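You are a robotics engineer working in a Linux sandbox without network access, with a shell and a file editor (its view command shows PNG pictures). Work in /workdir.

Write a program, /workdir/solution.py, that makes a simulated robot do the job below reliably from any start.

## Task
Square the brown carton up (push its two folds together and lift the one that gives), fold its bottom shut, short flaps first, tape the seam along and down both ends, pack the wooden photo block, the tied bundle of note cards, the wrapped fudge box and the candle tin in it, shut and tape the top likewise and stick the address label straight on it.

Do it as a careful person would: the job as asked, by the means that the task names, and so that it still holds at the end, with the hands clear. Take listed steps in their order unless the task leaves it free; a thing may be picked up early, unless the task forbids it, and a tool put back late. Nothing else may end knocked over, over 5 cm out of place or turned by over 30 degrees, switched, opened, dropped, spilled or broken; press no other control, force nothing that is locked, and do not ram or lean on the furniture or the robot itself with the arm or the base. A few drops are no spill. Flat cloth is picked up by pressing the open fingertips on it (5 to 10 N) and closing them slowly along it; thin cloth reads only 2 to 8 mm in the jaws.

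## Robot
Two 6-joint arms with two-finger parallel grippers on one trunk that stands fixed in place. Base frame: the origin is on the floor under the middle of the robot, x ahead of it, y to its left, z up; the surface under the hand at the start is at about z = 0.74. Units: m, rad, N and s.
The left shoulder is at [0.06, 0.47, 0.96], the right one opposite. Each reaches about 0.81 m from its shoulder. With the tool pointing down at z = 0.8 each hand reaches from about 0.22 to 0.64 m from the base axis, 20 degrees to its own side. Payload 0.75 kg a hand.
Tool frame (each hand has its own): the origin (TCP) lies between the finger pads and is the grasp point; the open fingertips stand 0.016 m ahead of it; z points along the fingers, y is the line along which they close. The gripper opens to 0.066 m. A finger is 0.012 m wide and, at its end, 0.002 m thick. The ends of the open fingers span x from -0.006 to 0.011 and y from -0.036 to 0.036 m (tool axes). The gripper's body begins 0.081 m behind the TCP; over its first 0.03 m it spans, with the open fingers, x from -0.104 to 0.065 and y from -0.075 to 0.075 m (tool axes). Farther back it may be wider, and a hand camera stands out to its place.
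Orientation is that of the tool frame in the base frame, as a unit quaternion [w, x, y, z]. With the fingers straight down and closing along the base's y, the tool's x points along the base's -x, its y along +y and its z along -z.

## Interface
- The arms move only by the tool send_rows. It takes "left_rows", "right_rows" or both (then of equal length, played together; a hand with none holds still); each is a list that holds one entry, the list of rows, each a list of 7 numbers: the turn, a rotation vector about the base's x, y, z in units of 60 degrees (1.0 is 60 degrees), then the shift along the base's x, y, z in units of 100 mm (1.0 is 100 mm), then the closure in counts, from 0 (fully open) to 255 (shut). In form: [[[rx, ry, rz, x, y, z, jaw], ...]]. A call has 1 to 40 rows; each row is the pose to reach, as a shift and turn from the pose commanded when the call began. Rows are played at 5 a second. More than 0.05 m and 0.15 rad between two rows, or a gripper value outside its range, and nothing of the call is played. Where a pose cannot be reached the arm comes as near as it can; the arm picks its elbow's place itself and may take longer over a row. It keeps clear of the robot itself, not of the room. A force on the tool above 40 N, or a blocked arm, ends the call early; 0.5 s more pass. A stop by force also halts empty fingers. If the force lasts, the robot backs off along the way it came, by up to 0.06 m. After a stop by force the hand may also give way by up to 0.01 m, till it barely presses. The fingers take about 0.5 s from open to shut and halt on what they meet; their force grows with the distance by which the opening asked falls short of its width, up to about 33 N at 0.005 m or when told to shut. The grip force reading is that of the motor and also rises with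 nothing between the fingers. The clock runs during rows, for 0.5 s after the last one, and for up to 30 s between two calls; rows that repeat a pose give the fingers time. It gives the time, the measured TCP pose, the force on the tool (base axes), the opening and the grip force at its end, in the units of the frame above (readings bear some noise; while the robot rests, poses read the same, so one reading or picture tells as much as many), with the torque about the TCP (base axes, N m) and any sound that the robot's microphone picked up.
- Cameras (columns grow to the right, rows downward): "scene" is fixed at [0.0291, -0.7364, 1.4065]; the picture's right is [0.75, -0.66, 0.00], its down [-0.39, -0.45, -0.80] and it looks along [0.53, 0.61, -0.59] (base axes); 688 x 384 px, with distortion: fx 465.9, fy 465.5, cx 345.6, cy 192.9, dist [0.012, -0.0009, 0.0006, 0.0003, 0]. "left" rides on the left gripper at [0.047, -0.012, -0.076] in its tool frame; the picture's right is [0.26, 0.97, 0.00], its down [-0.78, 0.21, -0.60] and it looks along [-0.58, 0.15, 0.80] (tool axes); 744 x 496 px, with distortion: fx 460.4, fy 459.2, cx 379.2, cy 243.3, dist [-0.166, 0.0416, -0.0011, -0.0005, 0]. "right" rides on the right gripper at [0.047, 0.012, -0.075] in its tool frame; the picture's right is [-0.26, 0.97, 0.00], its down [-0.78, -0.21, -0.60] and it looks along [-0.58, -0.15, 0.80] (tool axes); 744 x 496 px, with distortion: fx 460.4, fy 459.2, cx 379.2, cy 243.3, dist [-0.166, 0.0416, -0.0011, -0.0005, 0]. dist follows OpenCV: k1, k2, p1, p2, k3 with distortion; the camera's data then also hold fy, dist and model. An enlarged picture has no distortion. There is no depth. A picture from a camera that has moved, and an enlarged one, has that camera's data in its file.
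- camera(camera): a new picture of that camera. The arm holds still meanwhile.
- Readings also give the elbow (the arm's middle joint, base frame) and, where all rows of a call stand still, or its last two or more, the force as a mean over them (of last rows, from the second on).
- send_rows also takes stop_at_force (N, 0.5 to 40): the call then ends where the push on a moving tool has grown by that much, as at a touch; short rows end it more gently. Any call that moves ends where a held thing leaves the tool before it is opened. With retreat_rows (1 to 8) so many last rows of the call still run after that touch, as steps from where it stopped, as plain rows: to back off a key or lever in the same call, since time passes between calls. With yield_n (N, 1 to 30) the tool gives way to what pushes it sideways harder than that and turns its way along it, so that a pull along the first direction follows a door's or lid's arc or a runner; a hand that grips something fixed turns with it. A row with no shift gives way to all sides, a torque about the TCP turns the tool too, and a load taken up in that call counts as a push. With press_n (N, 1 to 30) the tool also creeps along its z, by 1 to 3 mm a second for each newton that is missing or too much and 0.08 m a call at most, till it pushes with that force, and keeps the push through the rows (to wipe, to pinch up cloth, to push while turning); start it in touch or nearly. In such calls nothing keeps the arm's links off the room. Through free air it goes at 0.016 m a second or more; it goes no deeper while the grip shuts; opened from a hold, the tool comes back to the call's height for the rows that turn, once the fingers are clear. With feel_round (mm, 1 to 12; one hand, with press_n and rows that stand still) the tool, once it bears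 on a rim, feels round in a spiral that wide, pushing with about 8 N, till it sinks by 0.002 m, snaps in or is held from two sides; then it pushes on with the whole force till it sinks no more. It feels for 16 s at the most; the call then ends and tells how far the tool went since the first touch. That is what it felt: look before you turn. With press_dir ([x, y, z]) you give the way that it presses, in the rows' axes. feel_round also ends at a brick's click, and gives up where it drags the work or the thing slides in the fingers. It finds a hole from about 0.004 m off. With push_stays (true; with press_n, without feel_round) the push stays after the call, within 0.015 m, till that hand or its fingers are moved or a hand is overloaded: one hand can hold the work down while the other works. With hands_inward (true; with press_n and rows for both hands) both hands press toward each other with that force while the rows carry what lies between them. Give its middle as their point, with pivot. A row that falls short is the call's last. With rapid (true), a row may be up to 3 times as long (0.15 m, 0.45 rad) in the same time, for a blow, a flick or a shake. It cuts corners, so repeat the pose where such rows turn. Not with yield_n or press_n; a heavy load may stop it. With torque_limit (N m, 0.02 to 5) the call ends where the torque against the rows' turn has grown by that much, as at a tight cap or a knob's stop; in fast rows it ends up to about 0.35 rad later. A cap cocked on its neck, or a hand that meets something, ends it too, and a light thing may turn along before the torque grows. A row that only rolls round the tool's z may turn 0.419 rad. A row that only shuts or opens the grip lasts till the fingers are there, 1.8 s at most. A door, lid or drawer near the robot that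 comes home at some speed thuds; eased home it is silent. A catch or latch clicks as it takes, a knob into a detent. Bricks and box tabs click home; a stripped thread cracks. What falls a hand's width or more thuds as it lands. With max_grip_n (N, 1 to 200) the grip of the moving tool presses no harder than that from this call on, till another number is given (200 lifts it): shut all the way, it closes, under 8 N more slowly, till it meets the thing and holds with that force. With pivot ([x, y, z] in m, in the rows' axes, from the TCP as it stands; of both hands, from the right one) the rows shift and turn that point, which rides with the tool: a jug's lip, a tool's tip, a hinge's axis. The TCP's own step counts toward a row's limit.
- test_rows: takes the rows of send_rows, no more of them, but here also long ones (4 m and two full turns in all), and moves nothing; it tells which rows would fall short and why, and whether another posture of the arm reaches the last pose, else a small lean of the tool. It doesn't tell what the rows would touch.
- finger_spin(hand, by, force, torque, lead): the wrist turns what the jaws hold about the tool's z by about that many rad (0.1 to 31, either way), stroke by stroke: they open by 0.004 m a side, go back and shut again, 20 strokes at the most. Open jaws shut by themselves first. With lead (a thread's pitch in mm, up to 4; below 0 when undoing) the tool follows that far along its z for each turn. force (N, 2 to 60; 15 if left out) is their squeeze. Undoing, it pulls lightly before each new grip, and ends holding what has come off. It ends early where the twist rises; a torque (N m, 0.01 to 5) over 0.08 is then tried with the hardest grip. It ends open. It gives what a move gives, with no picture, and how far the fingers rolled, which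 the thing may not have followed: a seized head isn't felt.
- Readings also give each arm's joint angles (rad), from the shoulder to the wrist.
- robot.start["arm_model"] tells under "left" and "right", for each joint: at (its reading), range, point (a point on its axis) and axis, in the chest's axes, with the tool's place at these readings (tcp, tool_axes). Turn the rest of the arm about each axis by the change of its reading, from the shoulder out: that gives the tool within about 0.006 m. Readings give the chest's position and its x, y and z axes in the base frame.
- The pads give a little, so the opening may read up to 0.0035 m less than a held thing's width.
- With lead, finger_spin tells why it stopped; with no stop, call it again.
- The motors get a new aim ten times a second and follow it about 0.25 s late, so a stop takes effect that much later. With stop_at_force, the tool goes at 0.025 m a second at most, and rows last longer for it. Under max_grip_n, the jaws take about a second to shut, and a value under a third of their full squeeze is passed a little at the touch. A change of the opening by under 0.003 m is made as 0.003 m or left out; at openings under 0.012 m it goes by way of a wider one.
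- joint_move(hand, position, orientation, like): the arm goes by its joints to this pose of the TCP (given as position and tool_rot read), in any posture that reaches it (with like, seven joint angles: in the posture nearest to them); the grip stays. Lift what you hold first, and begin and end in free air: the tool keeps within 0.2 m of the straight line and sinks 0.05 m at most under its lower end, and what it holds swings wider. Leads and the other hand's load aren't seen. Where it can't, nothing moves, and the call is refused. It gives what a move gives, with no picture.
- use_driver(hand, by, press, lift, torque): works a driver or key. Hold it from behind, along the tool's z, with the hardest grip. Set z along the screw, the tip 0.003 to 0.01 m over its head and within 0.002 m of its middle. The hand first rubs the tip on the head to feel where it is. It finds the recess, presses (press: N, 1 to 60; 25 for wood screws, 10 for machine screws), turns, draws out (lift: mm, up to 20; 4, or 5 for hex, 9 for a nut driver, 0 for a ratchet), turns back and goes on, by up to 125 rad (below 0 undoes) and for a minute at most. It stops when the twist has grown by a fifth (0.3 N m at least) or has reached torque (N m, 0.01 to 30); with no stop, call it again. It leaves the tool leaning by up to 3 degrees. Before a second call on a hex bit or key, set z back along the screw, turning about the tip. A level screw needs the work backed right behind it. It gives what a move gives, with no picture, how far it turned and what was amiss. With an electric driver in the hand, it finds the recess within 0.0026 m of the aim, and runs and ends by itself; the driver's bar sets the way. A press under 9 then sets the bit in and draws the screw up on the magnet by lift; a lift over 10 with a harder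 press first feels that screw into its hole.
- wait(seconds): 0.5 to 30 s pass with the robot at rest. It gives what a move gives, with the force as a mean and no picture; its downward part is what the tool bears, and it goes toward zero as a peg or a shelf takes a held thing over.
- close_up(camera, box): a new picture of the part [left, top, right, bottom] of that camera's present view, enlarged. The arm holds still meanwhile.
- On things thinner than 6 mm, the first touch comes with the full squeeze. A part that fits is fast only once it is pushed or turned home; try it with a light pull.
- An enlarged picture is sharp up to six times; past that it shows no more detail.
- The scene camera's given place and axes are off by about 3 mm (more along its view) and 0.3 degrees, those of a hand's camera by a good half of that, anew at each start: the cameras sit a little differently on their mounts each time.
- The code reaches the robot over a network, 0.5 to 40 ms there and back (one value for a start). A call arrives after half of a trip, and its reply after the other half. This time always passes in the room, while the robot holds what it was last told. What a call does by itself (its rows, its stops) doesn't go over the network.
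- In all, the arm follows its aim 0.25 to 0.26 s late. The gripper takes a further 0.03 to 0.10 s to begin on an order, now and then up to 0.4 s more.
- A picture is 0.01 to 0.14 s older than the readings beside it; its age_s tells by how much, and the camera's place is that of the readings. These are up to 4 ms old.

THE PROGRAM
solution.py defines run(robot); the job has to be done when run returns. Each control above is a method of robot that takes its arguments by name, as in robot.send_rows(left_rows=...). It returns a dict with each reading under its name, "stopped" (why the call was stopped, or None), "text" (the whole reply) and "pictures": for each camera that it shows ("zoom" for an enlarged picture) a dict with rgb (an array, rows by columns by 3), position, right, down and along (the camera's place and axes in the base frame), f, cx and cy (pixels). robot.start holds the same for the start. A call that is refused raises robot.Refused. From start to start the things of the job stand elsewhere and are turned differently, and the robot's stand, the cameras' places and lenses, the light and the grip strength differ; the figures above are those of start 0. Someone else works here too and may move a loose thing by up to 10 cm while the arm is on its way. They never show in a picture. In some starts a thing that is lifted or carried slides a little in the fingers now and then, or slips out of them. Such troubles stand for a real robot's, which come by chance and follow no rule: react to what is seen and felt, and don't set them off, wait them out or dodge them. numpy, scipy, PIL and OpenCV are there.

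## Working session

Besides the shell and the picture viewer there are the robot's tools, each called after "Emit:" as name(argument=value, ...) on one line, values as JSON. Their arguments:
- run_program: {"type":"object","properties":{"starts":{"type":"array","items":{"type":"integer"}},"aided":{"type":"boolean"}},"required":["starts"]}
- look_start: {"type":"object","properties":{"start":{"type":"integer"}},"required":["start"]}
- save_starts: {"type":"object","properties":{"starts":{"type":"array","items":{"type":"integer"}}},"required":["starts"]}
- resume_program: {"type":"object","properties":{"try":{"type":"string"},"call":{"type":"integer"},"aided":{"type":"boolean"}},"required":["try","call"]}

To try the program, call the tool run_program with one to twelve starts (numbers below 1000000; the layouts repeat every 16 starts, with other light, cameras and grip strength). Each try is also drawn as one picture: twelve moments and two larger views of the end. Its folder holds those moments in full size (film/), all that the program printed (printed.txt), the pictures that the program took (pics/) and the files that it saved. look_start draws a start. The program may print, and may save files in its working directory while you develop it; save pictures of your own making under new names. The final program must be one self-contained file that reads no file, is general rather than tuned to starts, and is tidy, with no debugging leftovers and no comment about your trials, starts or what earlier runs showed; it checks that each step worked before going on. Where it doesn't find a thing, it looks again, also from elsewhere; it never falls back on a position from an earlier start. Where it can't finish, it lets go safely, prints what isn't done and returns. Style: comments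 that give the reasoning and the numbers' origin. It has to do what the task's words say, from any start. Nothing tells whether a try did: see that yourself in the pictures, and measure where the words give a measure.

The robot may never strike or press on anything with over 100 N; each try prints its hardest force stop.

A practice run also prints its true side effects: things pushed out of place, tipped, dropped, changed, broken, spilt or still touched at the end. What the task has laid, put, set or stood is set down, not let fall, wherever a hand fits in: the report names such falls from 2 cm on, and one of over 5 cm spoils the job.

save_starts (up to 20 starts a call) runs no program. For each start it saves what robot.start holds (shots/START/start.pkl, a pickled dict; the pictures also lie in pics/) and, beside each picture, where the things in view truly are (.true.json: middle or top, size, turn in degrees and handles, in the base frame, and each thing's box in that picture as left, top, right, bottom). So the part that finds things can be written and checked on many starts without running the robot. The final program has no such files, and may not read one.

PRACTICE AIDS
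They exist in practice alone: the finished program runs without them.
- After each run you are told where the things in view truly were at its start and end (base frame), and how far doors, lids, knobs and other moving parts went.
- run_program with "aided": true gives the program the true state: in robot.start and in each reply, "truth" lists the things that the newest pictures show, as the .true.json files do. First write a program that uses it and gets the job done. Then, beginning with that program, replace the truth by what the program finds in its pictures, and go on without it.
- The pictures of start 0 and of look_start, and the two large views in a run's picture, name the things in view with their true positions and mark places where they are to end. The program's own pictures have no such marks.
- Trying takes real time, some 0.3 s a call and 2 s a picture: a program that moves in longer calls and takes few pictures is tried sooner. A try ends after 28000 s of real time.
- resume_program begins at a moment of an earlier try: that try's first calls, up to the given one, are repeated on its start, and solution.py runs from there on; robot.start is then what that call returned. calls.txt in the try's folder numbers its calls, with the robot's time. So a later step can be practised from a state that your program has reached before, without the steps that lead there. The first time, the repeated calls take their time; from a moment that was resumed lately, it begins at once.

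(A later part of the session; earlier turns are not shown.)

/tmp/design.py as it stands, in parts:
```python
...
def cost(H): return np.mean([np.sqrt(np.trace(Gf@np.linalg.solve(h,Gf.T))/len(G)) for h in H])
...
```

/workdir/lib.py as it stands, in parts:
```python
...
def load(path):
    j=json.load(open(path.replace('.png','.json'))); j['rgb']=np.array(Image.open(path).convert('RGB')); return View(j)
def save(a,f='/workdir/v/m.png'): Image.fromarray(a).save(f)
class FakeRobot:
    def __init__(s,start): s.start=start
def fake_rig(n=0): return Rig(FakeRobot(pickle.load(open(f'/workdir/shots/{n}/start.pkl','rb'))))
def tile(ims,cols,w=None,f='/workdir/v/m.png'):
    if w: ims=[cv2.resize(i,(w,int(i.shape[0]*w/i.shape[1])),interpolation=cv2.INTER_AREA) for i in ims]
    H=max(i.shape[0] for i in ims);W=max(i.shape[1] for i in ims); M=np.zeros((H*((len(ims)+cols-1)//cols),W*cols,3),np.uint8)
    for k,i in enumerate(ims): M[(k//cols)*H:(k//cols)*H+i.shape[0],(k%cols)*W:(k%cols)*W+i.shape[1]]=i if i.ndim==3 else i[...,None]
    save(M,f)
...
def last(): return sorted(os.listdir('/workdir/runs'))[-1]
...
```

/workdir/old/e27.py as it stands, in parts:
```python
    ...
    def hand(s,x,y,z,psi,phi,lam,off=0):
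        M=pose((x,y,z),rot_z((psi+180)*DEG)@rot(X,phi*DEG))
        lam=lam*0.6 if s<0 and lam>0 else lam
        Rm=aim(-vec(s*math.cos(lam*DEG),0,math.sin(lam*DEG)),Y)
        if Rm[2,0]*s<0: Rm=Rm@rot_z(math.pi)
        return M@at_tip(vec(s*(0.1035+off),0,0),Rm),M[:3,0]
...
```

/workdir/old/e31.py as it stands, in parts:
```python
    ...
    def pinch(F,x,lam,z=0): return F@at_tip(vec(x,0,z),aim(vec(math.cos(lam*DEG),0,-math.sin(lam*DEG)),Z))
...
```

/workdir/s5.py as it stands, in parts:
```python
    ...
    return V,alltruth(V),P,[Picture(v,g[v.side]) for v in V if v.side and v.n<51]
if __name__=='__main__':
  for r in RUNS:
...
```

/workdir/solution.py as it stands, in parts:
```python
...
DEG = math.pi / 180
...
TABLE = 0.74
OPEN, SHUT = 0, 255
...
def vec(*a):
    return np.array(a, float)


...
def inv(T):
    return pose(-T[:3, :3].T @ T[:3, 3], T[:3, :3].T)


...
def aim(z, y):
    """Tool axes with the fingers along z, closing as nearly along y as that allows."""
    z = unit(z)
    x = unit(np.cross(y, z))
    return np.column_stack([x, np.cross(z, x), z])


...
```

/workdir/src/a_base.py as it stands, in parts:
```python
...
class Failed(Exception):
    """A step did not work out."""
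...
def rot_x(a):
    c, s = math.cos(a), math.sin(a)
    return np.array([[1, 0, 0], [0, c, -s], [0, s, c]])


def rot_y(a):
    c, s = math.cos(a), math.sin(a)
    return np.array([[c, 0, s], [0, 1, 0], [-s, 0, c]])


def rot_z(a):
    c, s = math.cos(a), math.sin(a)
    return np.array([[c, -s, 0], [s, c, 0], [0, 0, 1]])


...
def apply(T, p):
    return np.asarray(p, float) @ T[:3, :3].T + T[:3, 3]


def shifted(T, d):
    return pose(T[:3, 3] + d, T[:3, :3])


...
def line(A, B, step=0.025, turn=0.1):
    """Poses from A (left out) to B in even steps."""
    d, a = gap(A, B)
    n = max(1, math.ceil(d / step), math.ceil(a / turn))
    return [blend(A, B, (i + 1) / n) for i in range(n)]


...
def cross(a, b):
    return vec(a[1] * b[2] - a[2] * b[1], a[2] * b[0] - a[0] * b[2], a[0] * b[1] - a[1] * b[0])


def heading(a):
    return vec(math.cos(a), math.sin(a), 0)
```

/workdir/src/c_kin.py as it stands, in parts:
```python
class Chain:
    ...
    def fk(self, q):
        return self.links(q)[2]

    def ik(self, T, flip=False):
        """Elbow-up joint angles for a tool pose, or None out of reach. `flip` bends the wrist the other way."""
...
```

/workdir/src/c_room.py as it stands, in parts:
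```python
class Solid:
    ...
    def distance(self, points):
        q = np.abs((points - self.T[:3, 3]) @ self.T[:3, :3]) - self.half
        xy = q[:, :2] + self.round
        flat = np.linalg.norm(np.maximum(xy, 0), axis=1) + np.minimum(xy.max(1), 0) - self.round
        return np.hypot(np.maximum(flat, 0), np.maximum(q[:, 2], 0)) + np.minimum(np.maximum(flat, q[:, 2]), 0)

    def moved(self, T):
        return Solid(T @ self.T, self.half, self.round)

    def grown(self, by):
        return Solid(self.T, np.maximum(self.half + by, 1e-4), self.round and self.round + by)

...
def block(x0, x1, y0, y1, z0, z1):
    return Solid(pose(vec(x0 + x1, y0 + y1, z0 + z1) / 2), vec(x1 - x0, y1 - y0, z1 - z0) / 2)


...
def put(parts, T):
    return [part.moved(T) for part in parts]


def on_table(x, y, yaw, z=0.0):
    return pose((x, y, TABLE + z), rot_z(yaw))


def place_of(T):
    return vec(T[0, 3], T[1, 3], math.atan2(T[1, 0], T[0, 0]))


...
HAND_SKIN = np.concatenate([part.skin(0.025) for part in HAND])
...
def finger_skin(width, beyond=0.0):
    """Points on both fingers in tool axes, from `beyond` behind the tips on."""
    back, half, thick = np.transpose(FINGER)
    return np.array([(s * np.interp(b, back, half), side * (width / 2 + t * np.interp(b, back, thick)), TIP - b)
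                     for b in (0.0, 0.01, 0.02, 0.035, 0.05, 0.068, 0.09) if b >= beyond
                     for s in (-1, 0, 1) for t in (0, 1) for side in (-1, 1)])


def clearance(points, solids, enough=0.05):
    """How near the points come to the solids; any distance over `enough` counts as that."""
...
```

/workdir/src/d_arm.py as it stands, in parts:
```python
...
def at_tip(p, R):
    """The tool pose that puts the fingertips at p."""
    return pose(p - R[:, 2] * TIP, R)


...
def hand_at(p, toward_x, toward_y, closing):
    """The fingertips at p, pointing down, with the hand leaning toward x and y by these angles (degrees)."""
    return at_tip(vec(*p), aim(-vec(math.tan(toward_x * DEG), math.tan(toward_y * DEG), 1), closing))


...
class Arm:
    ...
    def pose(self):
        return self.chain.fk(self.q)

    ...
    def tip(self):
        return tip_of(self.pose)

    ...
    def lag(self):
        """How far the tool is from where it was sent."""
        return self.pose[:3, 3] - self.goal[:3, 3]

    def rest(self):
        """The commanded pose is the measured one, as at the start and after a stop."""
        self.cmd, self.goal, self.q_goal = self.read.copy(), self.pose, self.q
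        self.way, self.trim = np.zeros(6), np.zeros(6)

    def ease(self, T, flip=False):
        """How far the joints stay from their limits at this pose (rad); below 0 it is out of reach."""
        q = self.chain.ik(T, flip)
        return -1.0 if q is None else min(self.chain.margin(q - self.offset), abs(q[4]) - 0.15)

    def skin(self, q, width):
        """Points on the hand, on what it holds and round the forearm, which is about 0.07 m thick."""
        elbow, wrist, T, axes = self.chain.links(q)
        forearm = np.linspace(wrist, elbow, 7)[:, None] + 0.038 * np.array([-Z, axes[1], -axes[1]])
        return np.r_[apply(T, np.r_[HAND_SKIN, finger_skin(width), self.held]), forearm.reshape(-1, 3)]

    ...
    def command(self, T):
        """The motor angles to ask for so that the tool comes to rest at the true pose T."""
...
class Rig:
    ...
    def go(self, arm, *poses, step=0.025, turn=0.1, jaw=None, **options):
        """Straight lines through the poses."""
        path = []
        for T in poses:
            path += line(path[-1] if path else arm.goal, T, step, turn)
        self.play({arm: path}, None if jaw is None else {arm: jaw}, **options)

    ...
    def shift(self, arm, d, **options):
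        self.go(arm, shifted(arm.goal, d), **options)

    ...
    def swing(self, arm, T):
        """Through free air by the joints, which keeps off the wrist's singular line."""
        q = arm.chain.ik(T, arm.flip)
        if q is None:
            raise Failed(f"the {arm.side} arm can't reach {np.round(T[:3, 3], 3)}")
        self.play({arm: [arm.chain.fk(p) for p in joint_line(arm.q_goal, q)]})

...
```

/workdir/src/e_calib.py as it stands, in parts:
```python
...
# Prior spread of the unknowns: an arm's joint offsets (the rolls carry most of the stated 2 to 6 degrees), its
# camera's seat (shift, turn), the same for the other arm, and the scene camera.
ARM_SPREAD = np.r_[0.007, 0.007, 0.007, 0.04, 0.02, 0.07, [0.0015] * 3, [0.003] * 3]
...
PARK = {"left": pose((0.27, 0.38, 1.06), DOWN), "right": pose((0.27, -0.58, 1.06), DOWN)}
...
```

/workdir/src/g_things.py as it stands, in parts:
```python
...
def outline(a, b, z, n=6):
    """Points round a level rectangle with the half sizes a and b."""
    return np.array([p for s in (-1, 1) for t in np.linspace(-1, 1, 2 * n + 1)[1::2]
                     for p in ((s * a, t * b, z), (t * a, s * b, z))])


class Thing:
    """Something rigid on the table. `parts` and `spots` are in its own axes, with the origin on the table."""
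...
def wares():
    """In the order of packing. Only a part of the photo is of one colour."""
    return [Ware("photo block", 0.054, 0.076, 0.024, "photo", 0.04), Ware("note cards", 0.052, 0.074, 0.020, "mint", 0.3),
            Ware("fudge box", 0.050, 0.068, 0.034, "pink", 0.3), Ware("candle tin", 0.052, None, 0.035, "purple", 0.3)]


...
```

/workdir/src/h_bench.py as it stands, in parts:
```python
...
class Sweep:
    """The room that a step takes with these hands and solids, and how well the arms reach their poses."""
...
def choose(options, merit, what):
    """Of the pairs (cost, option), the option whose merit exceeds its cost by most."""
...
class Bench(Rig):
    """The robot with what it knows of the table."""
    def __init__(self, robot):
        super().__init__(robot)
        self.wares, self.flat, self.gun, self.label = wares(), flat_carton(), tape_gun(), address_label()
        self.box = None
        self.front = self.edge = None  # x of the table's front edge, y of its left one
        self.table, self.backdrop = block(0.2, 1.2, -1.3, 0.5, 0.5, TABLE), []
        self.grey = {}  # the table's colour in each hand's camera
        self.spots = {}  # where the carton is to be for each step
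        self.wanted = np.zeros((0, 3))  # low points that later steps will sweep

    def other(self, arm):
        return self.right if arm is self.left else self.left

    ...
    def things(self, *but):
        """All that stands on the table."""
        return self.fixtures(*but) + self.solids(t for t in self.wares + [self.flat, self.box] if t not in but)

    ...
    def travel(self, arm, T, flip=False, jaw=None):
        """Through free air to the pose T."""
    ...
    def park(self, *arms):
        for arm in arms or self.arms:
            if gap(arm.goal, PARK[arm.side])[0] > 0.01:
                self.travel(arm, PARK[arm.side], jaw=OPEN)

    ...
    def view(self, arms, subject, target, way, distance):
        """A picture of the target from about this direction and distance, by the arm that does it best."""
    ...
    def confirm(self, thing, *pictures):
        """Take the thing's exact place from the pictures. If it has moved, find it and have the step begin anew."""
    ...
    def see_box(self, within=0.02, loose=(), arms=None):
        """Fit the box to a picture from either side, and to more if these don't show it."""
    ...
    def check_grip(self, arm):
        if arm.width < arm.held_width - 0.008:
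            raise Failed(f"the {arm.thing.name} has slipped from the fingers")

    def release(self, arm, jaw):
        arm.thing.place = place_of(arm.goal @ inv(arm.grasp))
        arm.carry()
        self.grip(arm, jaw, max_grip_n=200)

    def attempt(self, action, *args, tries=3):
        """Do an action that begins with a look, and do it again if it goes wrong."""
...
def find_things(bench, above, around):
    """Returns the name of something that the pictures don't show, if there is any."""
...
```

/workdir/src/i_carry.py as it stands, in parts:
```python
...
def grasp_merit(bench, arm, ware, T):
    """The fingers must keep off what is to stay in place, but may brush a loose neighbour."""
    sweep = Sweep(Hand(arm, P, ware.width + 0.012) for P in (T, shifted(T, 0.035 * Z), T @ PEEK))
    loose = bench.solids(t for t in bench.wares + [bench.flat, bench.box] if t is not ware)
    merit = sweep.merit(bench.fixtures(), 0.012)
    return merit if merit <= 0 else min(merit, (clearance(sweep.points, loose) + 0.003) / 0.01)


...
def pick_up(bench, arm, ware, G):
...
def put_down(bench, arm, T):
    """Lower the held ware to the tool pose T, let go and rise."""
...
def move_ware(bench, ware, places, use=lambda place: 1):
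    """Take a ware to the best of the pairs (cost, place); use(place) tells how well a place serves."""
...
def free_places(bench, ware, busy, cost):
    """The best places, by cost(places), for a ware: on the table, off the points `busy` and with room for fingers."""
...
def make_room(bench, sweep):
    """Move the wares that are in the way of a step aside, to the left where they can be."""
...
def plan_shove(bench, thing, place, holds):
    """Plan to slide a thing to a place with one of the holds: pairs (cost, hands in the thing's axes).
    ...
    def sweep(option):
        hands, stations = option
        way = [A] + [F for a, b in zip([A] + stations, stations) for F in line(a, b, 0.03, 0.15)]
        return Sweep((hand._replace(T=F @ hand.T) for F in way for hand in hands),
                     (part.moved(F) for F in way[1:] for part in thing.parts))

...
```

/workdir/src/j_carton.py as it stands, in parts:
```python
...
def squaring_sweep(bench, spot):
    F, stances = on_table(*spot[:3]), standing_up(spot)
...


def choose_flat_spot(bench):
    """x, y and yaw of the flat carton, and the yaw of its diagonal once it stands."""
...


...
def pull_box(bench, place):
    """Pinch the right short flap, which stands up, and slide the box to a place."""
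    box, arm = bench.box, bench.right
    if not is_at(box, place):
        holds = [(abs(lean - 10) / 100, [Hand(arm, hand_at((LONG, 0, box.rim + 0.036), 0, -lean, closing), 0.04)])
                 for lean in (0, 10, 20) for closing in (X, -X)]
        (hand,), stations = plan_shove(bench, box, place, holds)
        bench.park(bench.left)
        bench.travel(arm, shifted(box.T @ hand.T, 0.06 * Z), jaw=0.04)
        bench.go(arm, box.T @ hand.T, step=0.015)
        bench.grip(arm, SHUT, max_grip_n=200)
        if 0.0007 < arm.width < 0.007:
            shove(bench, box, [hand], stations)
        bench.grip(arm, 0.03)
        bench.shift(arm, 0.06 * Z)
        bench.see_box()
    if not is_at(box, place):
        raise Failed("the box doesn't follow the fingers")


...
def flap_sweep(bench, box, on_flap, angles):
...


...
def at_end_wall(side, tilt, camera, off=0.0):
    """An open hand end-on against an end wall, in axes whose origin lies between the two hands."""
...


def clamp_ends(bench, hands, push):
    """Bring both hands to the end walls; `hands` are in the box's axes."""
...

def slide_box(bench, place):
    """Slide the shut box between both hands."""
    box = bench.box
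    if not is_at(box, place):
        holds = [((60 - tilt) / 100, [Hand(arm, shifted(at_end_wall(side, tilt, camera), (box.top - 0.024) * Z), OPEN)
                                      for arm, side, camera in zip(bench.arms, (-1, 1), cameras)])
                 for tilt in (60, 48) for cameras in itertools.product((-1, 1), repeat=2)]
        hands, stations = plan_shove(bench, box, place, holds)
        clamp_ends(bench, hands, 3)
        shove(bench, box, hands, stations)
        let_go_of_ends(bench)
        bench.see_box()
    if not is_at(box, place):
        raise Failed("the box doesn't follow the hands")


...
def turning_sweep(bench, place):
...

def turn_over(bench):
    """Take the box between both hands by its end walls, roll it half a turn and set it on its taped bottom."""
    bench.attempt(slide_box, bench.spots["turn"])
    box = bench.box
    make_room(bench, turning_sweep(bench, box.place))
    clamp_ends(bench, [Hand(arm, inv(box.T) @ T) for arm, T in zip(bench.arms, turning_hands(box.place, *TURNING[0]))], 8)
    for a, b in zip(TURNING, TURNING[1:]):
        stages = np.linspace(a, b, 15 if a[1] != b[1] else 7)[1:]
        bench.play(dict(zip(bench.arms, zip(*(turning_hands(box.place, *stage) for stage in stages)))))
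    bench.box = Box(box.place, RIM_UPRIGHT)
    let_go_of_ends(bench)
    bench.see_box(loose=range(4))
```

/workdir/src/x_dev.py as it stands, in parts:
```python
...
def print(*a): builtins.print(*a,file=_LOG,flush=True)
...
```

```bash
cd /workdir; cat > src/k_tape.py <<'EOF'


ROLLER = vec(0, 0, GUN_AXIS)
GUN_GRIP = at_tip(vec(-0.185, 0.031, GUN_AXIS - 0.017), aim(-Z, -Y))  # on the handle, as near the roll as there is room
GUN_LOAD = 0.6
HANDLE = 0.022

# The roller's way in the box's axes: x, height over the top, the gun's slant, and the push along x and z. The roller
# has a radius of 0.012 m. On the far wall the slant keeps the blade off the tape until it is to cut.
UP_AND_HALFWAY = [(0.14, -0.052, 25, 0, 0), (0.114, -0.052, 25, -3, 0), (0.114, 0.006, 25, -3, 0), (0.113, 0.021, 25, 0, 0),
                  (0.095, 0.021, 20, 0, 0), (0.095, 0.01, 20, 0, -3), (0.06, 0.01, 10, 0, -3), (0.03, 0.01, 3, 0, -3)]
ACROSS_AND_DOWN = [(-0.03, 0.01, -20, 0, -3), (-0.1, 0.01, -58, 0, -3), (-0.122, 0.012, -58, 0, 0), (-0.122, -0.014, -58, 0, 0),
                   (-0.114, -0.014, -58, 2.5, 0), (-0.114, -0.039, -58, 2.5, -1.5), (-0.114, -0.068, -58, 2.5, -1.5)]
CUTTING = [(-0.114, -0.068, slant, 2.5, 0) for slant in (-46, -42, -38, -34, -30)]
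AWAY = [(-0.14, -0.068, -38, 0, 0), (-0.16, 0.04, -15, 0, 0), (-0.05, 0.09, 0, 0, 0)]
READY = (0.2, -0.04, 0)


def gun_at(box, x, z, slant, *_):
    """The gun's pose with its roller over the seam's line. At no slant the handle points straight up."""
    u = -vec(math.sin(slant * DEG), 0, math.cos(slant * DEG))
    return box.T @ pose((x, 0, box.top + z), np.column_stack([u, cross(-Y, u), -Y])) @ pose(-ROLLER)


def holding_seam(box, z):
    """The left hand's open fingers press both long flaps down, at the end that is taped last."""
    return box.T @ hand_at((-0.06, 0, box.top + z), -20, 0, Y)


def holding_margin(box, x, z):
    """The left hand presses beside the tape's track, leaning out of the gun's way."""
    return box.T @ hand_at((x, 0.057, box.top + z), -15, 40, vec(-1, -0.3, 0))


def gun_sweep(bench, poses):
    return Sweep((Hand(bench.right, G @ GUN_GRIP, HANDLE, True) for G in poses),
                 (part.moved(G) for G in poses for part in bench.gun.parts))


def taping_sweep(bench, box):
    holds = [holding_seam(box, 0), holding_seam(box, 0.07), holding_margin(box, -0.04, 0), holding_margin(box, -0.13, 0.05)]
    return Sweep(Hand(bench.left, T, OPEN) for T in holds) + gun_sweep(
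        bench, [gun_at(box, *stop) for stop in [READY] + UP_AND_HALFWAY[::2] + ACROSS_AND_DOWN[::2] + CUTTING[-1:] + AWAY])


def raising(lying, ready, x, y, roll):
    """The gun's poses from lying to hanging ready; x, y is where the grip is while the gun is tipped up.

    Held level, it would twist in the fingers, so its nose stays on the table until it hangs steeply. It is first
    swung to point left, and the hand rolls a little, as that is the way which the wrist's range allows.
    """
    grip, yaw, poses = apply(lying, GUN_GRIP[:3, 3]), place_of(lying)[2], []
    for s in np.linspace(0, 1, 25):
        up = max(0, (s - 0.3) / 0.7)
        R = (rot_z(np.interp(s, (0, 0.3, 1), (yaw, 0.45 * yaw + 55 * DEG, 100 * DEG))) @ rot_y(up * 63 * DEG) @
             rot_x(-roll * DEG * max(0, 1 - 2 * up)))
        p = grip + vec(x - grip[0], y - grip[1], 0) * min(1, 2 * s) - R @ GUN_GRIP[:3, 3]
        if up:
            p[2] = TABLE - 0.008 * R[2, 0]
        poses.append(pose(p, R))
    a, b = apply(poses[-1], GUN_GRIP[:3, 3]), apply(ready, GUN_GRIP[:3, 3])
    turn = math.atan2(ready[1, 2], ready[0, 2]) % (2 * math.pi) - 100 * DEG
    for s in np.linspace(0, 1, 25)[1:]:
        R = rot_z(100 * DEG + turn * s) @ rot_y((63 + 27 * min(1, 2 * s)) * DEG)
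        poses.append(pose(a + (b - a) * s + 0.04 * math.sin(math.pi * s) * Z - R @ GUN_GRIP[:3, 3], R))
    return poses


def plan_raising(bench, box):
    arm, ready = bench.right, gun_at(box, *READY)
    solids = [solid.grown(-0.005) for solid in bench.fixtures(bench.gun)] + box.solids

    def merit(option):
        poses = raising(bench.gun.T, ready, *option)
        first = arm.chain.ik(poses[0] @ GUN_GRIP, True)
        # The forearm's roll starts near its limit, which has to be the one that it then turns away from.
        return -1 if first is None or first[3] < 0 else gun_sweep(bench, poses[:8] + poses[8::3]).merit(solids, ease=0.06)

    options = [(abs(x - 0.42) + abs(y + 0.48) + roll / 50, (x, y, roll))
               for x in (0.38, 0.42) for y in (-0.48, -0.52, -0.57) for roll in (5, 7.5, 10, 13, 16)]
    return choose(options, merit, "raising the tape gun")


def take_gun(bench):
    gun, arm, box = bench.gun, bench.right, bench.box
    bench.confirm(gun, bench.view([arm], gun, apply(gun.T, (-0.14, 0.04, 0.03)), vec(-0.15, 0, 1), 0.33))
    way = raising(gun.T, gun_at(box, *READY), *plan_raising(bench, box))
    make_room(bench, gun_sweep(bench, way[::2]))
    T = way[0] @ GUN_GRIP
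    bench.travel(arm, shifted(T, 0.07 * Z), flip=True, jaw=OPEN)
    bench.settle(arm)
    bench.go(arm, T, step=0.012)
    if arm.lag[2] < 0.006:
        bench.grip(arm, SHUT, max_grip_n=200)
    if abs(arm.width - HANDLE) > 0.005:
        bench.grip(arm, OPEN)
        bench.shift(arm, 0.08 * Z)
        raise Failed("the fingers miss the tape gun's handle")
    bench.hold(arm, gun, GUN_GRIP, 0)
    bench.gun_way = way
    move_gun(bench, range(1, len(way)))


def move_gun(bench, stations):
    """Along a part of the gun's way. The hand bears none of the weight at first, then some, then all."""
    arm = bench.right
    for share, group in itertools.groupby(stations, lambda k: (k >= 8) + (k >= 25)):
        arm.load = GUN_LOAD * share / 2
        bench.play({arm: [bench.gun_way[k] @ arm.grasp for k in group]})
        bench.check_grip(arm)


def return_gun(bench):
    """Lay the gun back where it was, by the way it came."""
    arm, way = bench.right, bench.gun_way
    bench.travel(arm, way[-1] @ arm.grasp, flip=True)
    move_gun(bench, range(len(way) - 2, -1, -1))
    bench.release(arm, OPEN)
    bench.shift(arm, 0.08 * Z, step=0.015)
    bench.park(arm)


def roll_tape(bench, stops):
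    arm, box = bench.right, bench.box
    arm.push_at = apply(inv(arm.grasp), ROLLER)
    for stop in stops:
        arm.push = box.T[:3, :3] @ vec(stop[3], 0, stop[4])
        bench.go(arm, gun_at(box, *stop) @ arm.grasp, step=0.008)


def tape_seam(bench):
    """The left hand holds the flaps shut while the right one rolls tape up one end, along the seam and down the other."""
    left, box = bench.left, bench.box
    make_room(bench, taping_sweep(bench, box))
    bench.park(left)
    bench.attempt(take_gun)
    bench.see_box(arms=[left])
    bench.travel(left, holding_seam(box, 0.07), jaw=OPEN)
    left.push = -10 * Z
    bench.go(left, holding_seam(box, 0.002), step=0.006)
    box.flaps[:] = 90 * DEG
    roll_tape(bench, UP_AND_HALFWAY)
    # The tape now keeps the flaps down. The left hand makes way, but still has to hold the box against the tape's pull.
    left.push = np.zeros(3)
    bench.go(left, holding_seam(box, 0.03), shifted(holding_seam(box, 0.05), box.T[:3, :3] @ vec(-0.07, 0.03, 0)))
    bench.swing(left, holding_margin(box, -0.13, 0.05))
    bench.go(left, holding_margin(box, -0.04, 0.03), jaw=SHUT)
    left.push = -12 * Z
    bench.go(left, holding_margin(box, -0.04, 0.002), step=0.008)
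    roll_tape(bench, ACROSS_AND_DOWN)
    for stop in CUTTING:
        roll_tape(bench, [stop])
        if "snap" in bench.heard:
            break
    roll_tape(bench, AWAY[:2])
    left.push = np.zeros(3)
    bench.shift(left, box.T[:3, :3] @ vec(0, 0.04, 0.04))
    bench.park(left)
    roll_tape(bench, AWAY[2:])
    return_gun(bench)
    bench.see_box()
EOF
cat > src/l_pack.py <<'EOF'


FLOOR = 0.0075  # the box's floor is two layers of card
# Where each ware is set down in the box, and the end that it is then pushed to. The hand's rail fits between the
# short flaps only near the middle. The two low wares go to the ends, where the short flaps dip in when they are folded.
SLOTS = [((-0.018, 0), -1), ((0.012, 0), 1), ((0, 0.032), 0), ((0, -0.036), 0)]


def in_box(x, y, z, lean=0):
    """The hand reaching into the box, with its camera toward the robot."""
    return at_tip(vec(x, y, FLOOR + z), aim(-Z, -X) @ rot_y(lean * DEG))


def way_in(box, ware, slot, lean):
    """Down into the box nearer its middle, so that the ware can't catch on the rim, then over to the slot."""
    x, y = slot
    return [box.T @ in_box(x, y * share, ware.grip_level + z, lean) for share, z in ((0.6, 0.13), (0.6, 0.055), (1, 0.043), (1, 0))]


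def packing_sweep(bench, box):
    hands = [Hand(bench.right, T, OPEN) for ware, (slot, _) in zip(bench.wares, SLOTS) for T in way_in(box, ware, slot, 0)]
    return Sweep(hands, box.solids + [block(-LONG, LONG, -WIDE, WIDE, 0, 0.01).moved(box.T)])


def push_to_end(bench, ware, x, end):
    """The shut fingers go down behind the ware and open, which pushes it on beyond where the hand could go."""
    arm, B = bench.right, bench.box.T
    behind = x - end * (ware.width / 2 + 0.008)
    bench.go(arm, B @ in_box(behind, 0, 0.042), jaw=SHUT)
    bench.settle(arm)
    bench.go(arm, B @ in_box(behind, 0, 0.0095), step=0.01)
    bench.go(arm, B @ in_box(end * 0.008, 0, 0.0095), step=0.005)
    for jaw in (0.022, 0.044, OPEN, 0.055):
        bench.grip(arm, jaw)
    bench.go(arm, B @ in_box(0, 0, 0.045))


def pack(bench, ware, slot, end):
    arm, box = bench.right, bench.box
    bench.see_box()
    leans = [(abs(lean) / 100, lean) for lean in (0, -5, 5, -10, 10)]
    lean = choose(leans, lambda lean: Sweep(Hand(arm, T, OPEN) for T in way_in(box, ware, slot, lean)).merit(
        [solid.grown(-0.003) for solid in box.solids], 0.012), f"packing the {ware.name}")
    holds = [pose(-FLOOR * Z, rot_z(turn * DEG)) @ in_box(0, 0, ware.grip_level, lean) for turn in range(0, 360, 30 if ware.round else 180)]

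    def best_hold(place):
        return max(((grasp_merit(bench, arm, ware, on_table(*place) @ G), G) for G in holds), key=lambda pair: pair[0])

    if best_hold(ware.place)[0] < 0.6:  # then it is first brought within the right hand's reach
        near = vec(bench.front + 0.07, box.place[1] + 0.22)
        places = free_places(bench, ware, np.zeros((0, 3)), lambda p: 2 * np.linalg.norm(p[:, :2] - near, axis=1))
        move_ware(bench, ware, places, lambda place: best_hold(place)[0])
    pick_up(bench, arm, ware, best_hold(ware.place)[1])
    way = way_in(box, ware, slot, lean)
    bench.travel(arm, way[0])
    bench.settle(arm)
    bench.go(arm, *way[1:3], step=0.015)
    put_down(bench, arm, way[3])
    ware.place = None
    if end:
        push_to_end(bench, ware, slot[0], end)
    bench.go(arm, way[1], way[0])


def open_up(bench):
    bench.attempt(pull_box, bench.spots["work"])
    bench.attempt(spread_long_flaps)
    bench.attempt(pull_box, bench.spots["pack"])
    bench.wanted = np.zeros((0, 3))


def pack_all(bench):
    for ware, slot in zip(bench.wares, SLOTS):
        bench.attempt(pack, ware, *slot)
EOF
cat > src/m_label.py <<'EOF'


PINCH = -0.04  # the label stands out over its feeder from x = -0.057 to -0.034
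# The fingertips' x and height in the label's axes, and their pitch. Drawn off backward and up, the label peels free.
PEELING = [(PINCH, -0.001, 15), (-0.05, 0.009, 15), (-0.09, 0.019, 15), (-0.14, 0.049, 15), (-0.14, 0.12, 15)]
# The free end hangs down and lands first, so the hand draws back as it sinks and the label lies down without a hump.
LAYING = [(-0.026, 0.062, 15), (-0.028, 0.042, 15), (-0.036, 0.024, 17), (PINCH, 0.011, 20)]


def pinching(F, skew, x, z, pitch, back=0.0):
    """The left hand, closing upright; `skew` turns it about the fingertips, and `back` draws it back along itself."""
    return F @ at_tip(vec(x, 0, z) - back * heading(skew), rot_z(skew) @ aim(rot_y(pitch * DEG) @ X, Z))


def dabbing(F, x, z):
    return F @ hand_at((x, 0, z), 11, 0, -Y)


def label_frames(bench, box):
    return shifted(bench.label.T, LABEL_LEVEL * Z), shifted(box.T, box.top * Z)


def label_sweeps(bench, box, skew):
    F, top = label_frames(bench, box)
    fetch = [pinching(F, skew, *stop) for stop in PEELING + [(*PEELING[0], 0.06)]]
    lay = [pinching(top, skew, *stop) for stop in LAYING + [(*LAYING[-1], 0.09)]]
    dabs = [Hand(bench.right, dabbing(top, x, z), 0.043) for x in (0.04, -0.047) for z in (0, 0.06)]
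    return [Sweep(Hand(bench.left, T, 0.022, True) for T in poses) for poses in (fetch, lay)] + [Sweep(dabs, box.solids)]


def plan_label(bench):
    """Where the box is to stand, and the skew of the pinch. The level hand needs the room before the feeder."""
    def merit(option):
        box = Box(option[0], RIM_UPRIGHT, [90] * 4)
        fetch, lay, dabs = label_sweeps(bench, box, option[1])
        held = max(Sweep(hand._replace(T=box.T @ hand.T) for hand in hands).merit(bench.fixtures()) for _, hands in end_holds(bench, box))
        return min(held, fetch.merit(bench.fixtures(bench.label) + box.solids), (lay + dabs).merit(bench.fixtures()))

    places = [(0, bench.box.place)] + [(0.15 - y / 5, vec(x, y, yaw * DEG)) for x in bench.front + vec(0.09, 0.13)
                                       for y in np.arange(-0.26, -0.05, 0.04) for yaw in (-90, -70, -50)]
    return choose([(cost + abs(skew) / 100, (place, skew * DEG)) for cost, place in places for skew in (0, 15, -15, -30, -40)],
                  merit, "the address label")


def take_label(bench, skew):
    label, arm = bench.label, bench.left
    middle = label.T[:3, 3] + LABEL_LEVEL * Z
    bench.confirm(label, *(bench.view([arm], label, middle, way, 0.24) for way in (vec(-0.3, 0.1, 1), vec(-1, 0.5, 0.8))))
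    F = shifted(label.T, LABEL_LEVEL * Z)
    bench.travel(arm, pinching(F, skew, PINCH, 0.004, 15, 0.055), flip=True, jaw=0.022)
    bench.settle(arm)
    bench.go(arm, pinching(F, skew, *PEELING[0]), step=0.01)
    bench.settle(arm)
    bench.grip(arm, SHUT, max_grip_n=200)
    bench.go(arm, *(pinching(F, skew, *stop) for stop in PEELING[1:-1]), step=0.007)
    bench.go(arm, pinching(F, skew, *PEELING[-1]))


def dab(bench, top, x):
    arm = bench.right
    bench.go(arm, dabbing(top, x, 0.015))
    arm.push = -6 * Z
    bench.go(arm, dabbing(top, x, 0.001), step=0.005)


def stick_label(bench):
    """The left hand lays the label along the seam; the right one presses it on, the far end first."""
    left, right = bench.arms
    place, skew = plan_label(bench)
    bench.attempt(slide_box, place)
    bench.park(right)
    bench.attempt(take_label, skew)
    top = label_frames(bench, bench.box)[1]
    bench.travel(left, pinching(top, skew, LAYING[0][0], 0.11, 15), flip=True)
    bench.go(left, pinching(top, skew, *LAYING[0]))
    bench.settle(left)
    bench.go(left, *(pinching(top, skew, *stop) for stop in LAYING[1:]), step=0.005)
    bench.travel(right, dabbing(top, 0.04, 0.07), jaw=0.043)
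    for x in (0.04, 0.005):
        dab(bench, top, x)
        if x > 0.01:
            right.push = np.zeros(3)
            bench.go(right, dabbing(top, x, 0.015), step=0.008)
    bench.grip(left, 0.008)
    for back, step in ((0.012, 0.004), (0.045, 0.008), (0.09, 0.02)):
        bench.go(left, pinching(top, skew, *LAYING[-1], back), step=step)
    bench.park(left)
    for x in (0.005, -0.022, -0.047, 0.047):
        dab(bench, top, x)
        right.push = np.zeros(3)
        bench.go(right, dabbing(top, x, 0.015), step=0.008)
    bench.go(right, dabbing(top, 0.047, 0.07))
EOF
cat > src/w_main.py <<'EOF'


def closing_sweep(bench, box):
    return (flap_sweep(bench, box, on_short_flap, (-18, 90, 155)) + flap_sweep(bench, box, on_long_flap, (-15, 90)) +
            taping_sweep(bench, box))


def work_sweep(bench, place):
    """Both hands work on the box at this place, bottom up and upright."""
    upright = Box(place, RIM_UPRIGHT, (0, 0, -60, -60))
    return (closing_sweep(bench, Box(place, RIM_BOTTOM_UP)) + closing_sweep(bench, upright) +
            flap_sweep(bench, upright, in_long_flap, (12, -105)) + flap_sweep(bench, upright, on_long_flap, (-75,)))


def plan_spots(bench):
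    """Choose where the carton is to be for each step: within reach, and as far right as that and the gun allow."""
    fixtures = bench.fixtures()

    def overhang(place):
        return max(0, bench.front - apply(on_table(*place), outline(LONG, WIDE, 0))[:, 0].min())

    def for_work(place):
        merit = work_sweep(bench, place).merit(bench.fixtures(bench.gun))
        try:
            return merit if merit <= 0 or plan_raising(bench, Box(place, RIM_BOTTOM_UP, (90, 90, 50, 50))) else 0
        except Failed:
            return 0

    def grid(xs, ys, yaws, cost):
        return [(cost(x, y, yaw) + 5 * overhang(place), place)
                for x in xs for y in ys for yaw in yaws for place in [vec(x, y, yaw * DEG)] if overhang(place) < 0.045]

    xs = np.arange(0.345, 0.44, 0.015)
    y_work = np.clip(bench.gun.place[1] + 0.45, -0.1, 0)
    spots = bench.spots = {"flat": choose_flat_spot(bench)}
    spots["work"] = choose(grid(xs, np.arange(-0.12, 0.05, 0.02), (-60, -50, -40), lambda x, y, yaw: 2 * abs(y - y_work) + abs(yaw + 50) / 100 + abs(x - 0.375)),
                           for_work, "working on the box")
    spots["turn"] = choose(grid(xs, np.arange(-0.2, 0.01, 0.02), (-90,), lambda x, y, yaw: abs(y - spots["work"][1] + 0.04) + abs(x - 0.4)),
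                           lambda place: turning_sweep(bench, place).merit(fixtures), "turning the box over")
    spots["pack"] = choose(grid(xs, np.arange(-0.27, -0.05, 0.02), (-90, -70, -50), lambda x, y, yaw: 2 * (y + 0.27) + abs(yaw + 50) / 200 + abs(x - 0.39)),
                           lambda place: packing_sweep(bench, Box(place, RIM_UPRIGHT, (0, 0, -60, -60))).merit(fixtures), "packing")
    sweeps = squaring_sweep(bench, spots["flat"]), work_sweep(bench, spots["work"]), turning_sweep(bench, spots["turn"])
    bench.wanted = np.concatenate([sweep.low for sweep in sweeps])


def bring_to_work(bench):
    bench.attempt(pull_box, bench.spots["work"])
    make_room(bench, closing_sweep(bench, bench.box))


def shut_flaps(bench):
    bench.attempt(fold_short_flaps)
    bench.attempt(fold_long_flaps)


STEPS = [("finding the things", [survey, touch_table, plan_spots]),
         ("squaring the carton", [square_up]),
         ("folding its bottom shut", [bring_to_work, shut_flaps]),
         ("taping the bottom", [tape_seam]),
         ("packing", [turn_over, open_up, pack_all]),
         ("shutting the top", [bring_to_work, shut_flaps]),
         ("taping the top", [tape_seam]),
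         ("sticking the label on", [stick_label, Bench.park])]


def run(robot):
    bench = Bench(robot)
    for k, (_, actions) in enumerate(STEPS):
        try:
            for action in actions:
                action(bench)
        except (Failed, robot.Refused) as why:
            print(f"Stopped, as {why}. Not done: {', '.join(name for name, _ in STEPS[k:])}.")
            return
EOF
python3 - <<'EOF'
p='/workdir/src/j_carton.py'; s=open(p).read()
s=s.replace('''def slide_box(bench, place):''','''def end_holds(bench, box):
    """Pairs (cost, hands) for holding the shut box just under its top, with the hands steep enough to pass over things."""
    return [((60 - tilt) / 100, [Hand(arm, shifted(at_end_wall(side, tilt, camera), (box.top - 0.024) * Z), OPEN)
                                 for arm, side, camera in zip(bench.arms, (-1, 1), cameras)])
            for tilt in (60, 48) for cameras in itertools.product((-1, 1), repeat=2)]


def slide_box(bench, place):''')
a=s.index('        holds = [((60 - tilt)'); b=s.index('        clamp_ends(bench, hands, 3)')
s=s[:a]+'        hands, stations = plan_shove(bench, box, place, end_holds(bench, box))\n'+s[b:]
open(p,'w').write(s)
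EOF
cat > dry.py <<'EOF'
# kinematic dry run over the stored layouts
from lib import *
import traceback,builtins
db=pickle.load(open('/workdir/db.pkl','rb'))
def where():
    f=sys._getframe(); names=[]
    while f:
        if '/src/' in f.f_code.co_filename and f.f_code.co_filename[-11:] not in('rc/d_arm.py',): names.append(f'{f.f_code.co_name}:{f.f_lineno}')
        f=f.f_back
    return '<'.join([n for n in names if not n.startswith(('attempt','<'))][:3])
class Dry(Bench):
    verbose=False; calls=0; rows=0; pics=0; moves=0
    def call(s,name,**kw): s.calls+=1; s.heard='snap'; return {}
    def picture(s,arm,subject): s.pics+=1; return None
    def settle(s,*a,**k): pass
    def feel(s,arm,way,most=0): s.shift(arm,Z*(TABLE-min(apply(arm.goal,finger_skin(arm.jaw))[:,2])))
    def jump(s,arm,q): arm.flip=q[4]<0; arm.command(arm.chain.fk(q)); arm.q_read=arm.q_goal-arm.offset
    def hold(s,*a): s.moves+=1; Bench.hold(s,*a)
    def recover(s,why): print('   RETRY',why); Bench.recover(s,why)
    def play(s,paths,jaws=None,**kw):
        n=max(len(p) for p in paths.values()); s.calls+=1; s.rows+=n; worst={}
        def note(k,v,lim,x=''):
            if v<lim and v<worst.get(k,(9,))[0]: worst[k]=(v,x)
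        for a,j in (jaws or {}).items():
            if a.thing is None:
                a.width=j
                if j==SHUT and 'max_grip_n' in kw:
                    ys=np.arange(-a.jaw/2,a.jaw/2,0.0005); P=apply(a.goal,np.c_[0*ys,ys,0*ys+0.008]); inside=np.min([q.distance(P) for q in s.solids(s.wares+[s.box])+(put(s.gun.parts,s.gun.T) if s.gun.place is not None else [])],axis=0)<0
                    a.width=inside.sum()*0.0005
            a.jaw=j
        for i in range(n):
            for a,p in paths.items():
                q0=a.q_goal; a.command(p[min(i,len(p)-1)]); q=a.q_goal; a.q_read=q-a.offset
                note(a.side+' jump',-np.abs(q-q0).max(),-0.4,np.round(q,2)); note(a.side+' ease',a.ease(a.goal,a.flip),0.04,np.round(q,2))
            for a in paths:
                P=a.skin(a.q,round(a.width,3)); w=where()
                note(a.side+' other arm',clearance(P,s.other(a).solids),0.008); note(a.side+' trunk',clearance(P,TRUNK),0.02); note(a.side+' backdrop',clearance(P,s.backdrop),0.008)
                if a.thing is not s.gun: note(a.side+' table',P[:,2].min()-TABLE,-0.004)
                if 'take_gun' not in w and 'return_gun' not in w: note(a.side+' gun',clearance(P,s.solids([s.gun])),0.008)
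                if 'take_label' not in w: note(a.side+' feeder',clearance(P,s.solids([s.label])),0.006)
                for t in s.wares:
                    if t.place is not None and np.linalg.norm(t.place[:2]-a.tip[:2])>0.02: note(a.side+' '+t.name,clearance(P,t.solids),0.003)
                if s.box and 'shove' not in w and 'turn_over' not in w:
                    Q=apply(a.goal,np.r_[HAND_SKIN,finger_skin(round(a.width,3),0.03)]); note(a.side+' box',clearance(Q,s.box.solids[:4] if 'flaps' in w or 'tape_seam' in w else s.box.solids),0.003)
        for k,(v,x) in worst.items():
            if (k,where()) not in s.said: s.said.add((k,where())); print(f'   {k} {v:.3f} {x} @{where()}')
Thing.check=lambda s,*a,**k:True; Box.find=lambda s,*a,**k:True
def make(n,seed=None):
    b=Dry(FakeRobot(pickle.load(open(f'/workdir/shots/{n}/start.pkl','rb')))); L=db[n]; b.said=set(); rng=np.random.default_rng(n if seed is None else seed)
    for a in b.arms:
        a.offset=rng.normal(0,1,6)*ARM_SPREAD[:6]; a.rest(); a.command(PARK[a.side]); a.q_read=a.q_goal-a.offset
    for t in b.wares+[b.flat,b.gun,b.label]:
        t.place=L[t.name].copy()
        if seed is not None: t.place+=rng.normal(0,1,3)*(0.003,0.003,0.02)
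    b.wares[3].place[2]=0
    global straight_edge
    vals=[L['front'],L['edge'],L['back']]; straight_edge=lambda *a:(vals.pop(0),1); find_things(b,None,None)
    return b
def draw(b,title):
    im=np.full((220,400,3),255,np.uint8); S=340; px=lambda p:(int((0.43-p[1])*S),int((0.8-p[0])*S))
    cv2.rectangle(im,px((b.front,b.edge)),px((0.9,b.edge-1)),(200,200,200))
    for p in b.wanted[::2]: cv2.circle(im,px(p),0,(255,200,200))
    for t,col in [(w,(0,140,0)) for w in b.wares]+[(b.flat,(150,90,0)),(b.box,(150,90,0)),(b.gun,(255,0,0)),(b.label,(0,0,0))]:
        for q in b.solids([t]): cv2.polylines(im,[cv2.convexHull(np.array([px(p) for p in q.skin(0.01)]))],True,col,1,cv2.LINE_AA)
    cv2.putText(im,title,(5,15),0,0.5,(0,0,0)); return im
def one(n,seed=None,upto=99):
    b=make(n,seed); t0=time.time(); print('layout',n,flush=True); ims=[]
    try:
        for k,act in enumerate([a for _,acts in STEPS for a in acts][1:upto]):
            act(b)
            if act is plan_spots: print('   ',{k:np.round(np.multiply(v,(1,1,1/DEG,1/DEG)[:len(v)]),3).tolist() for k,v in b.spots.items()})
            if act in(square_up,turn_over,open_up,stick_label): ims.append(draw(b,f'{n} {act.__name__}'))
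    except Failed as e: print('   FAILED',e,[f'{f.name}:{f.lineno}' for f in traceback.extract_tb(e.__traceback__)][1:]); ims.append(draw(b,f'{n} FAILED'))
    print(f'    calls {b.calls} rows {b.rows} pics {b.pics} picks {b.moves} cpu {time.time()-t0:.0f}',flush=True)
    return (ims+[ims[-1]*0]*4)[:4]
if __name__=='__main__':
    ims=[]
    for a in sys.argv[1:]: ims+=one(int(a)%16,int(a) if int(a)>15 else None)
    tile(ims,4,f=os.environ.get('OUT','/workdir/v/m.png'))
EOF
export OMP_NUM_THREADS=1 OPENBLAS_NUM_THREADS=1; timeout 500 python3 dry.py 11 3
```

```text
Traceback (most recent call last):
  File "/workdir/dry.py", line 78, in <module>
    for a in sys.argv[1:]: ims+=one(int(a)%16,int(a) if int(a)>15 else None)
                                ~~~^^^^^^^^^^^^^^^^^^^^^^^^^^^^^^^^^^^^^^^^^
  File "/workdir/dry.py", line 67, in one
    b=make(n,seed); t0=time.time(); print('layout',n,flush=True); ims=[]
  File "/workdir/dry.py", line 57, in make
    vals=[L['front'],L['edge'],L['back']]; straight_edge=lambda *a:(vals.pop(0),1); find_things(b,None,None)
                                                                                    ~~~~~~~~~~~^^^^^^^^^^^^^
  File "/workdir/src/h_bench.py", line 264, in find_things
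    front, clear = straight_edge(above, 0.18, 0.36, (-0.55, 0.12), 0)
                   ~~~~~~~~~~~~~^^^^^^^^^^^^^^^^^^^^^^^^^^^^^^^^^^^^^
  File "/workdir/src/g_things.py", line 130, in straight_edge
    for picture in pictures:
                   ^^^^^^^^
TypeError: 'NoneType' object is not iterable
```

```bash
cd /workdir; sed -i 's/    global straight_edge/    import lib/; s/straight_edge=lambda/lib.straight_edge=lambda/' dry.py; export OMP_NUM_THREADS=1 OPENBLAS_NUM_THREADS=1; timeout 500 python3 dry.py 11 3
```

```text
layout 11
   FAILED there is no room or reach for working on the box ['plan_spots:36', 'choose:54']
    calls 14 rows 90 pics 0 picks 0 cpu 5
layout 3
   FAILED there is no room or reach for working on the box ['plan_spots:36', 'choose:54']
    calls 14 rows 94 pics 0 picks 0 cpu 2
```

```bash
cd /workdir; ls; wc -l src/*; cat build.sh
```

```text
build.sh
chk.py
db.pkl
des.py
dry.py
dv.py
film.py
fit.py
g.py
gunlib.py
last.sh
layouts.py
lib.py
mk.sh
mkdb.py
mont.py
old
orth.py
pics
runs
s1.py
s2.py
s3.py
s4.py
s5.py
s6.py
sfm.py
shots
solution.py
src
start0
stiff.py
v
vw.py
vz.py
   121 src/a_base.py
    34 src/b_cam.py
    67 src/c_kin.py
   119 src/c_room.py
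   250 src/d_arm.py
   187 src/e_calib.py
   165 src/f_sight.py
   206 src/g_things.py
   295 src/h_bench.py
   146 src/i_carry.py
   328 src/j_carton.py
   161 src/k_tape.py
    74 src/l_pack.py
    92 src/m_label.py
    74 src/w_main.py
    63 src/x_dev.py
  2382 total
#!/bin/bash
cd /workdir; cat src/[a-w]_*.py src/x_dev.py $1 > solution.py; python3 -c "compile(open('solution.py').read(),'s','exec')"
```

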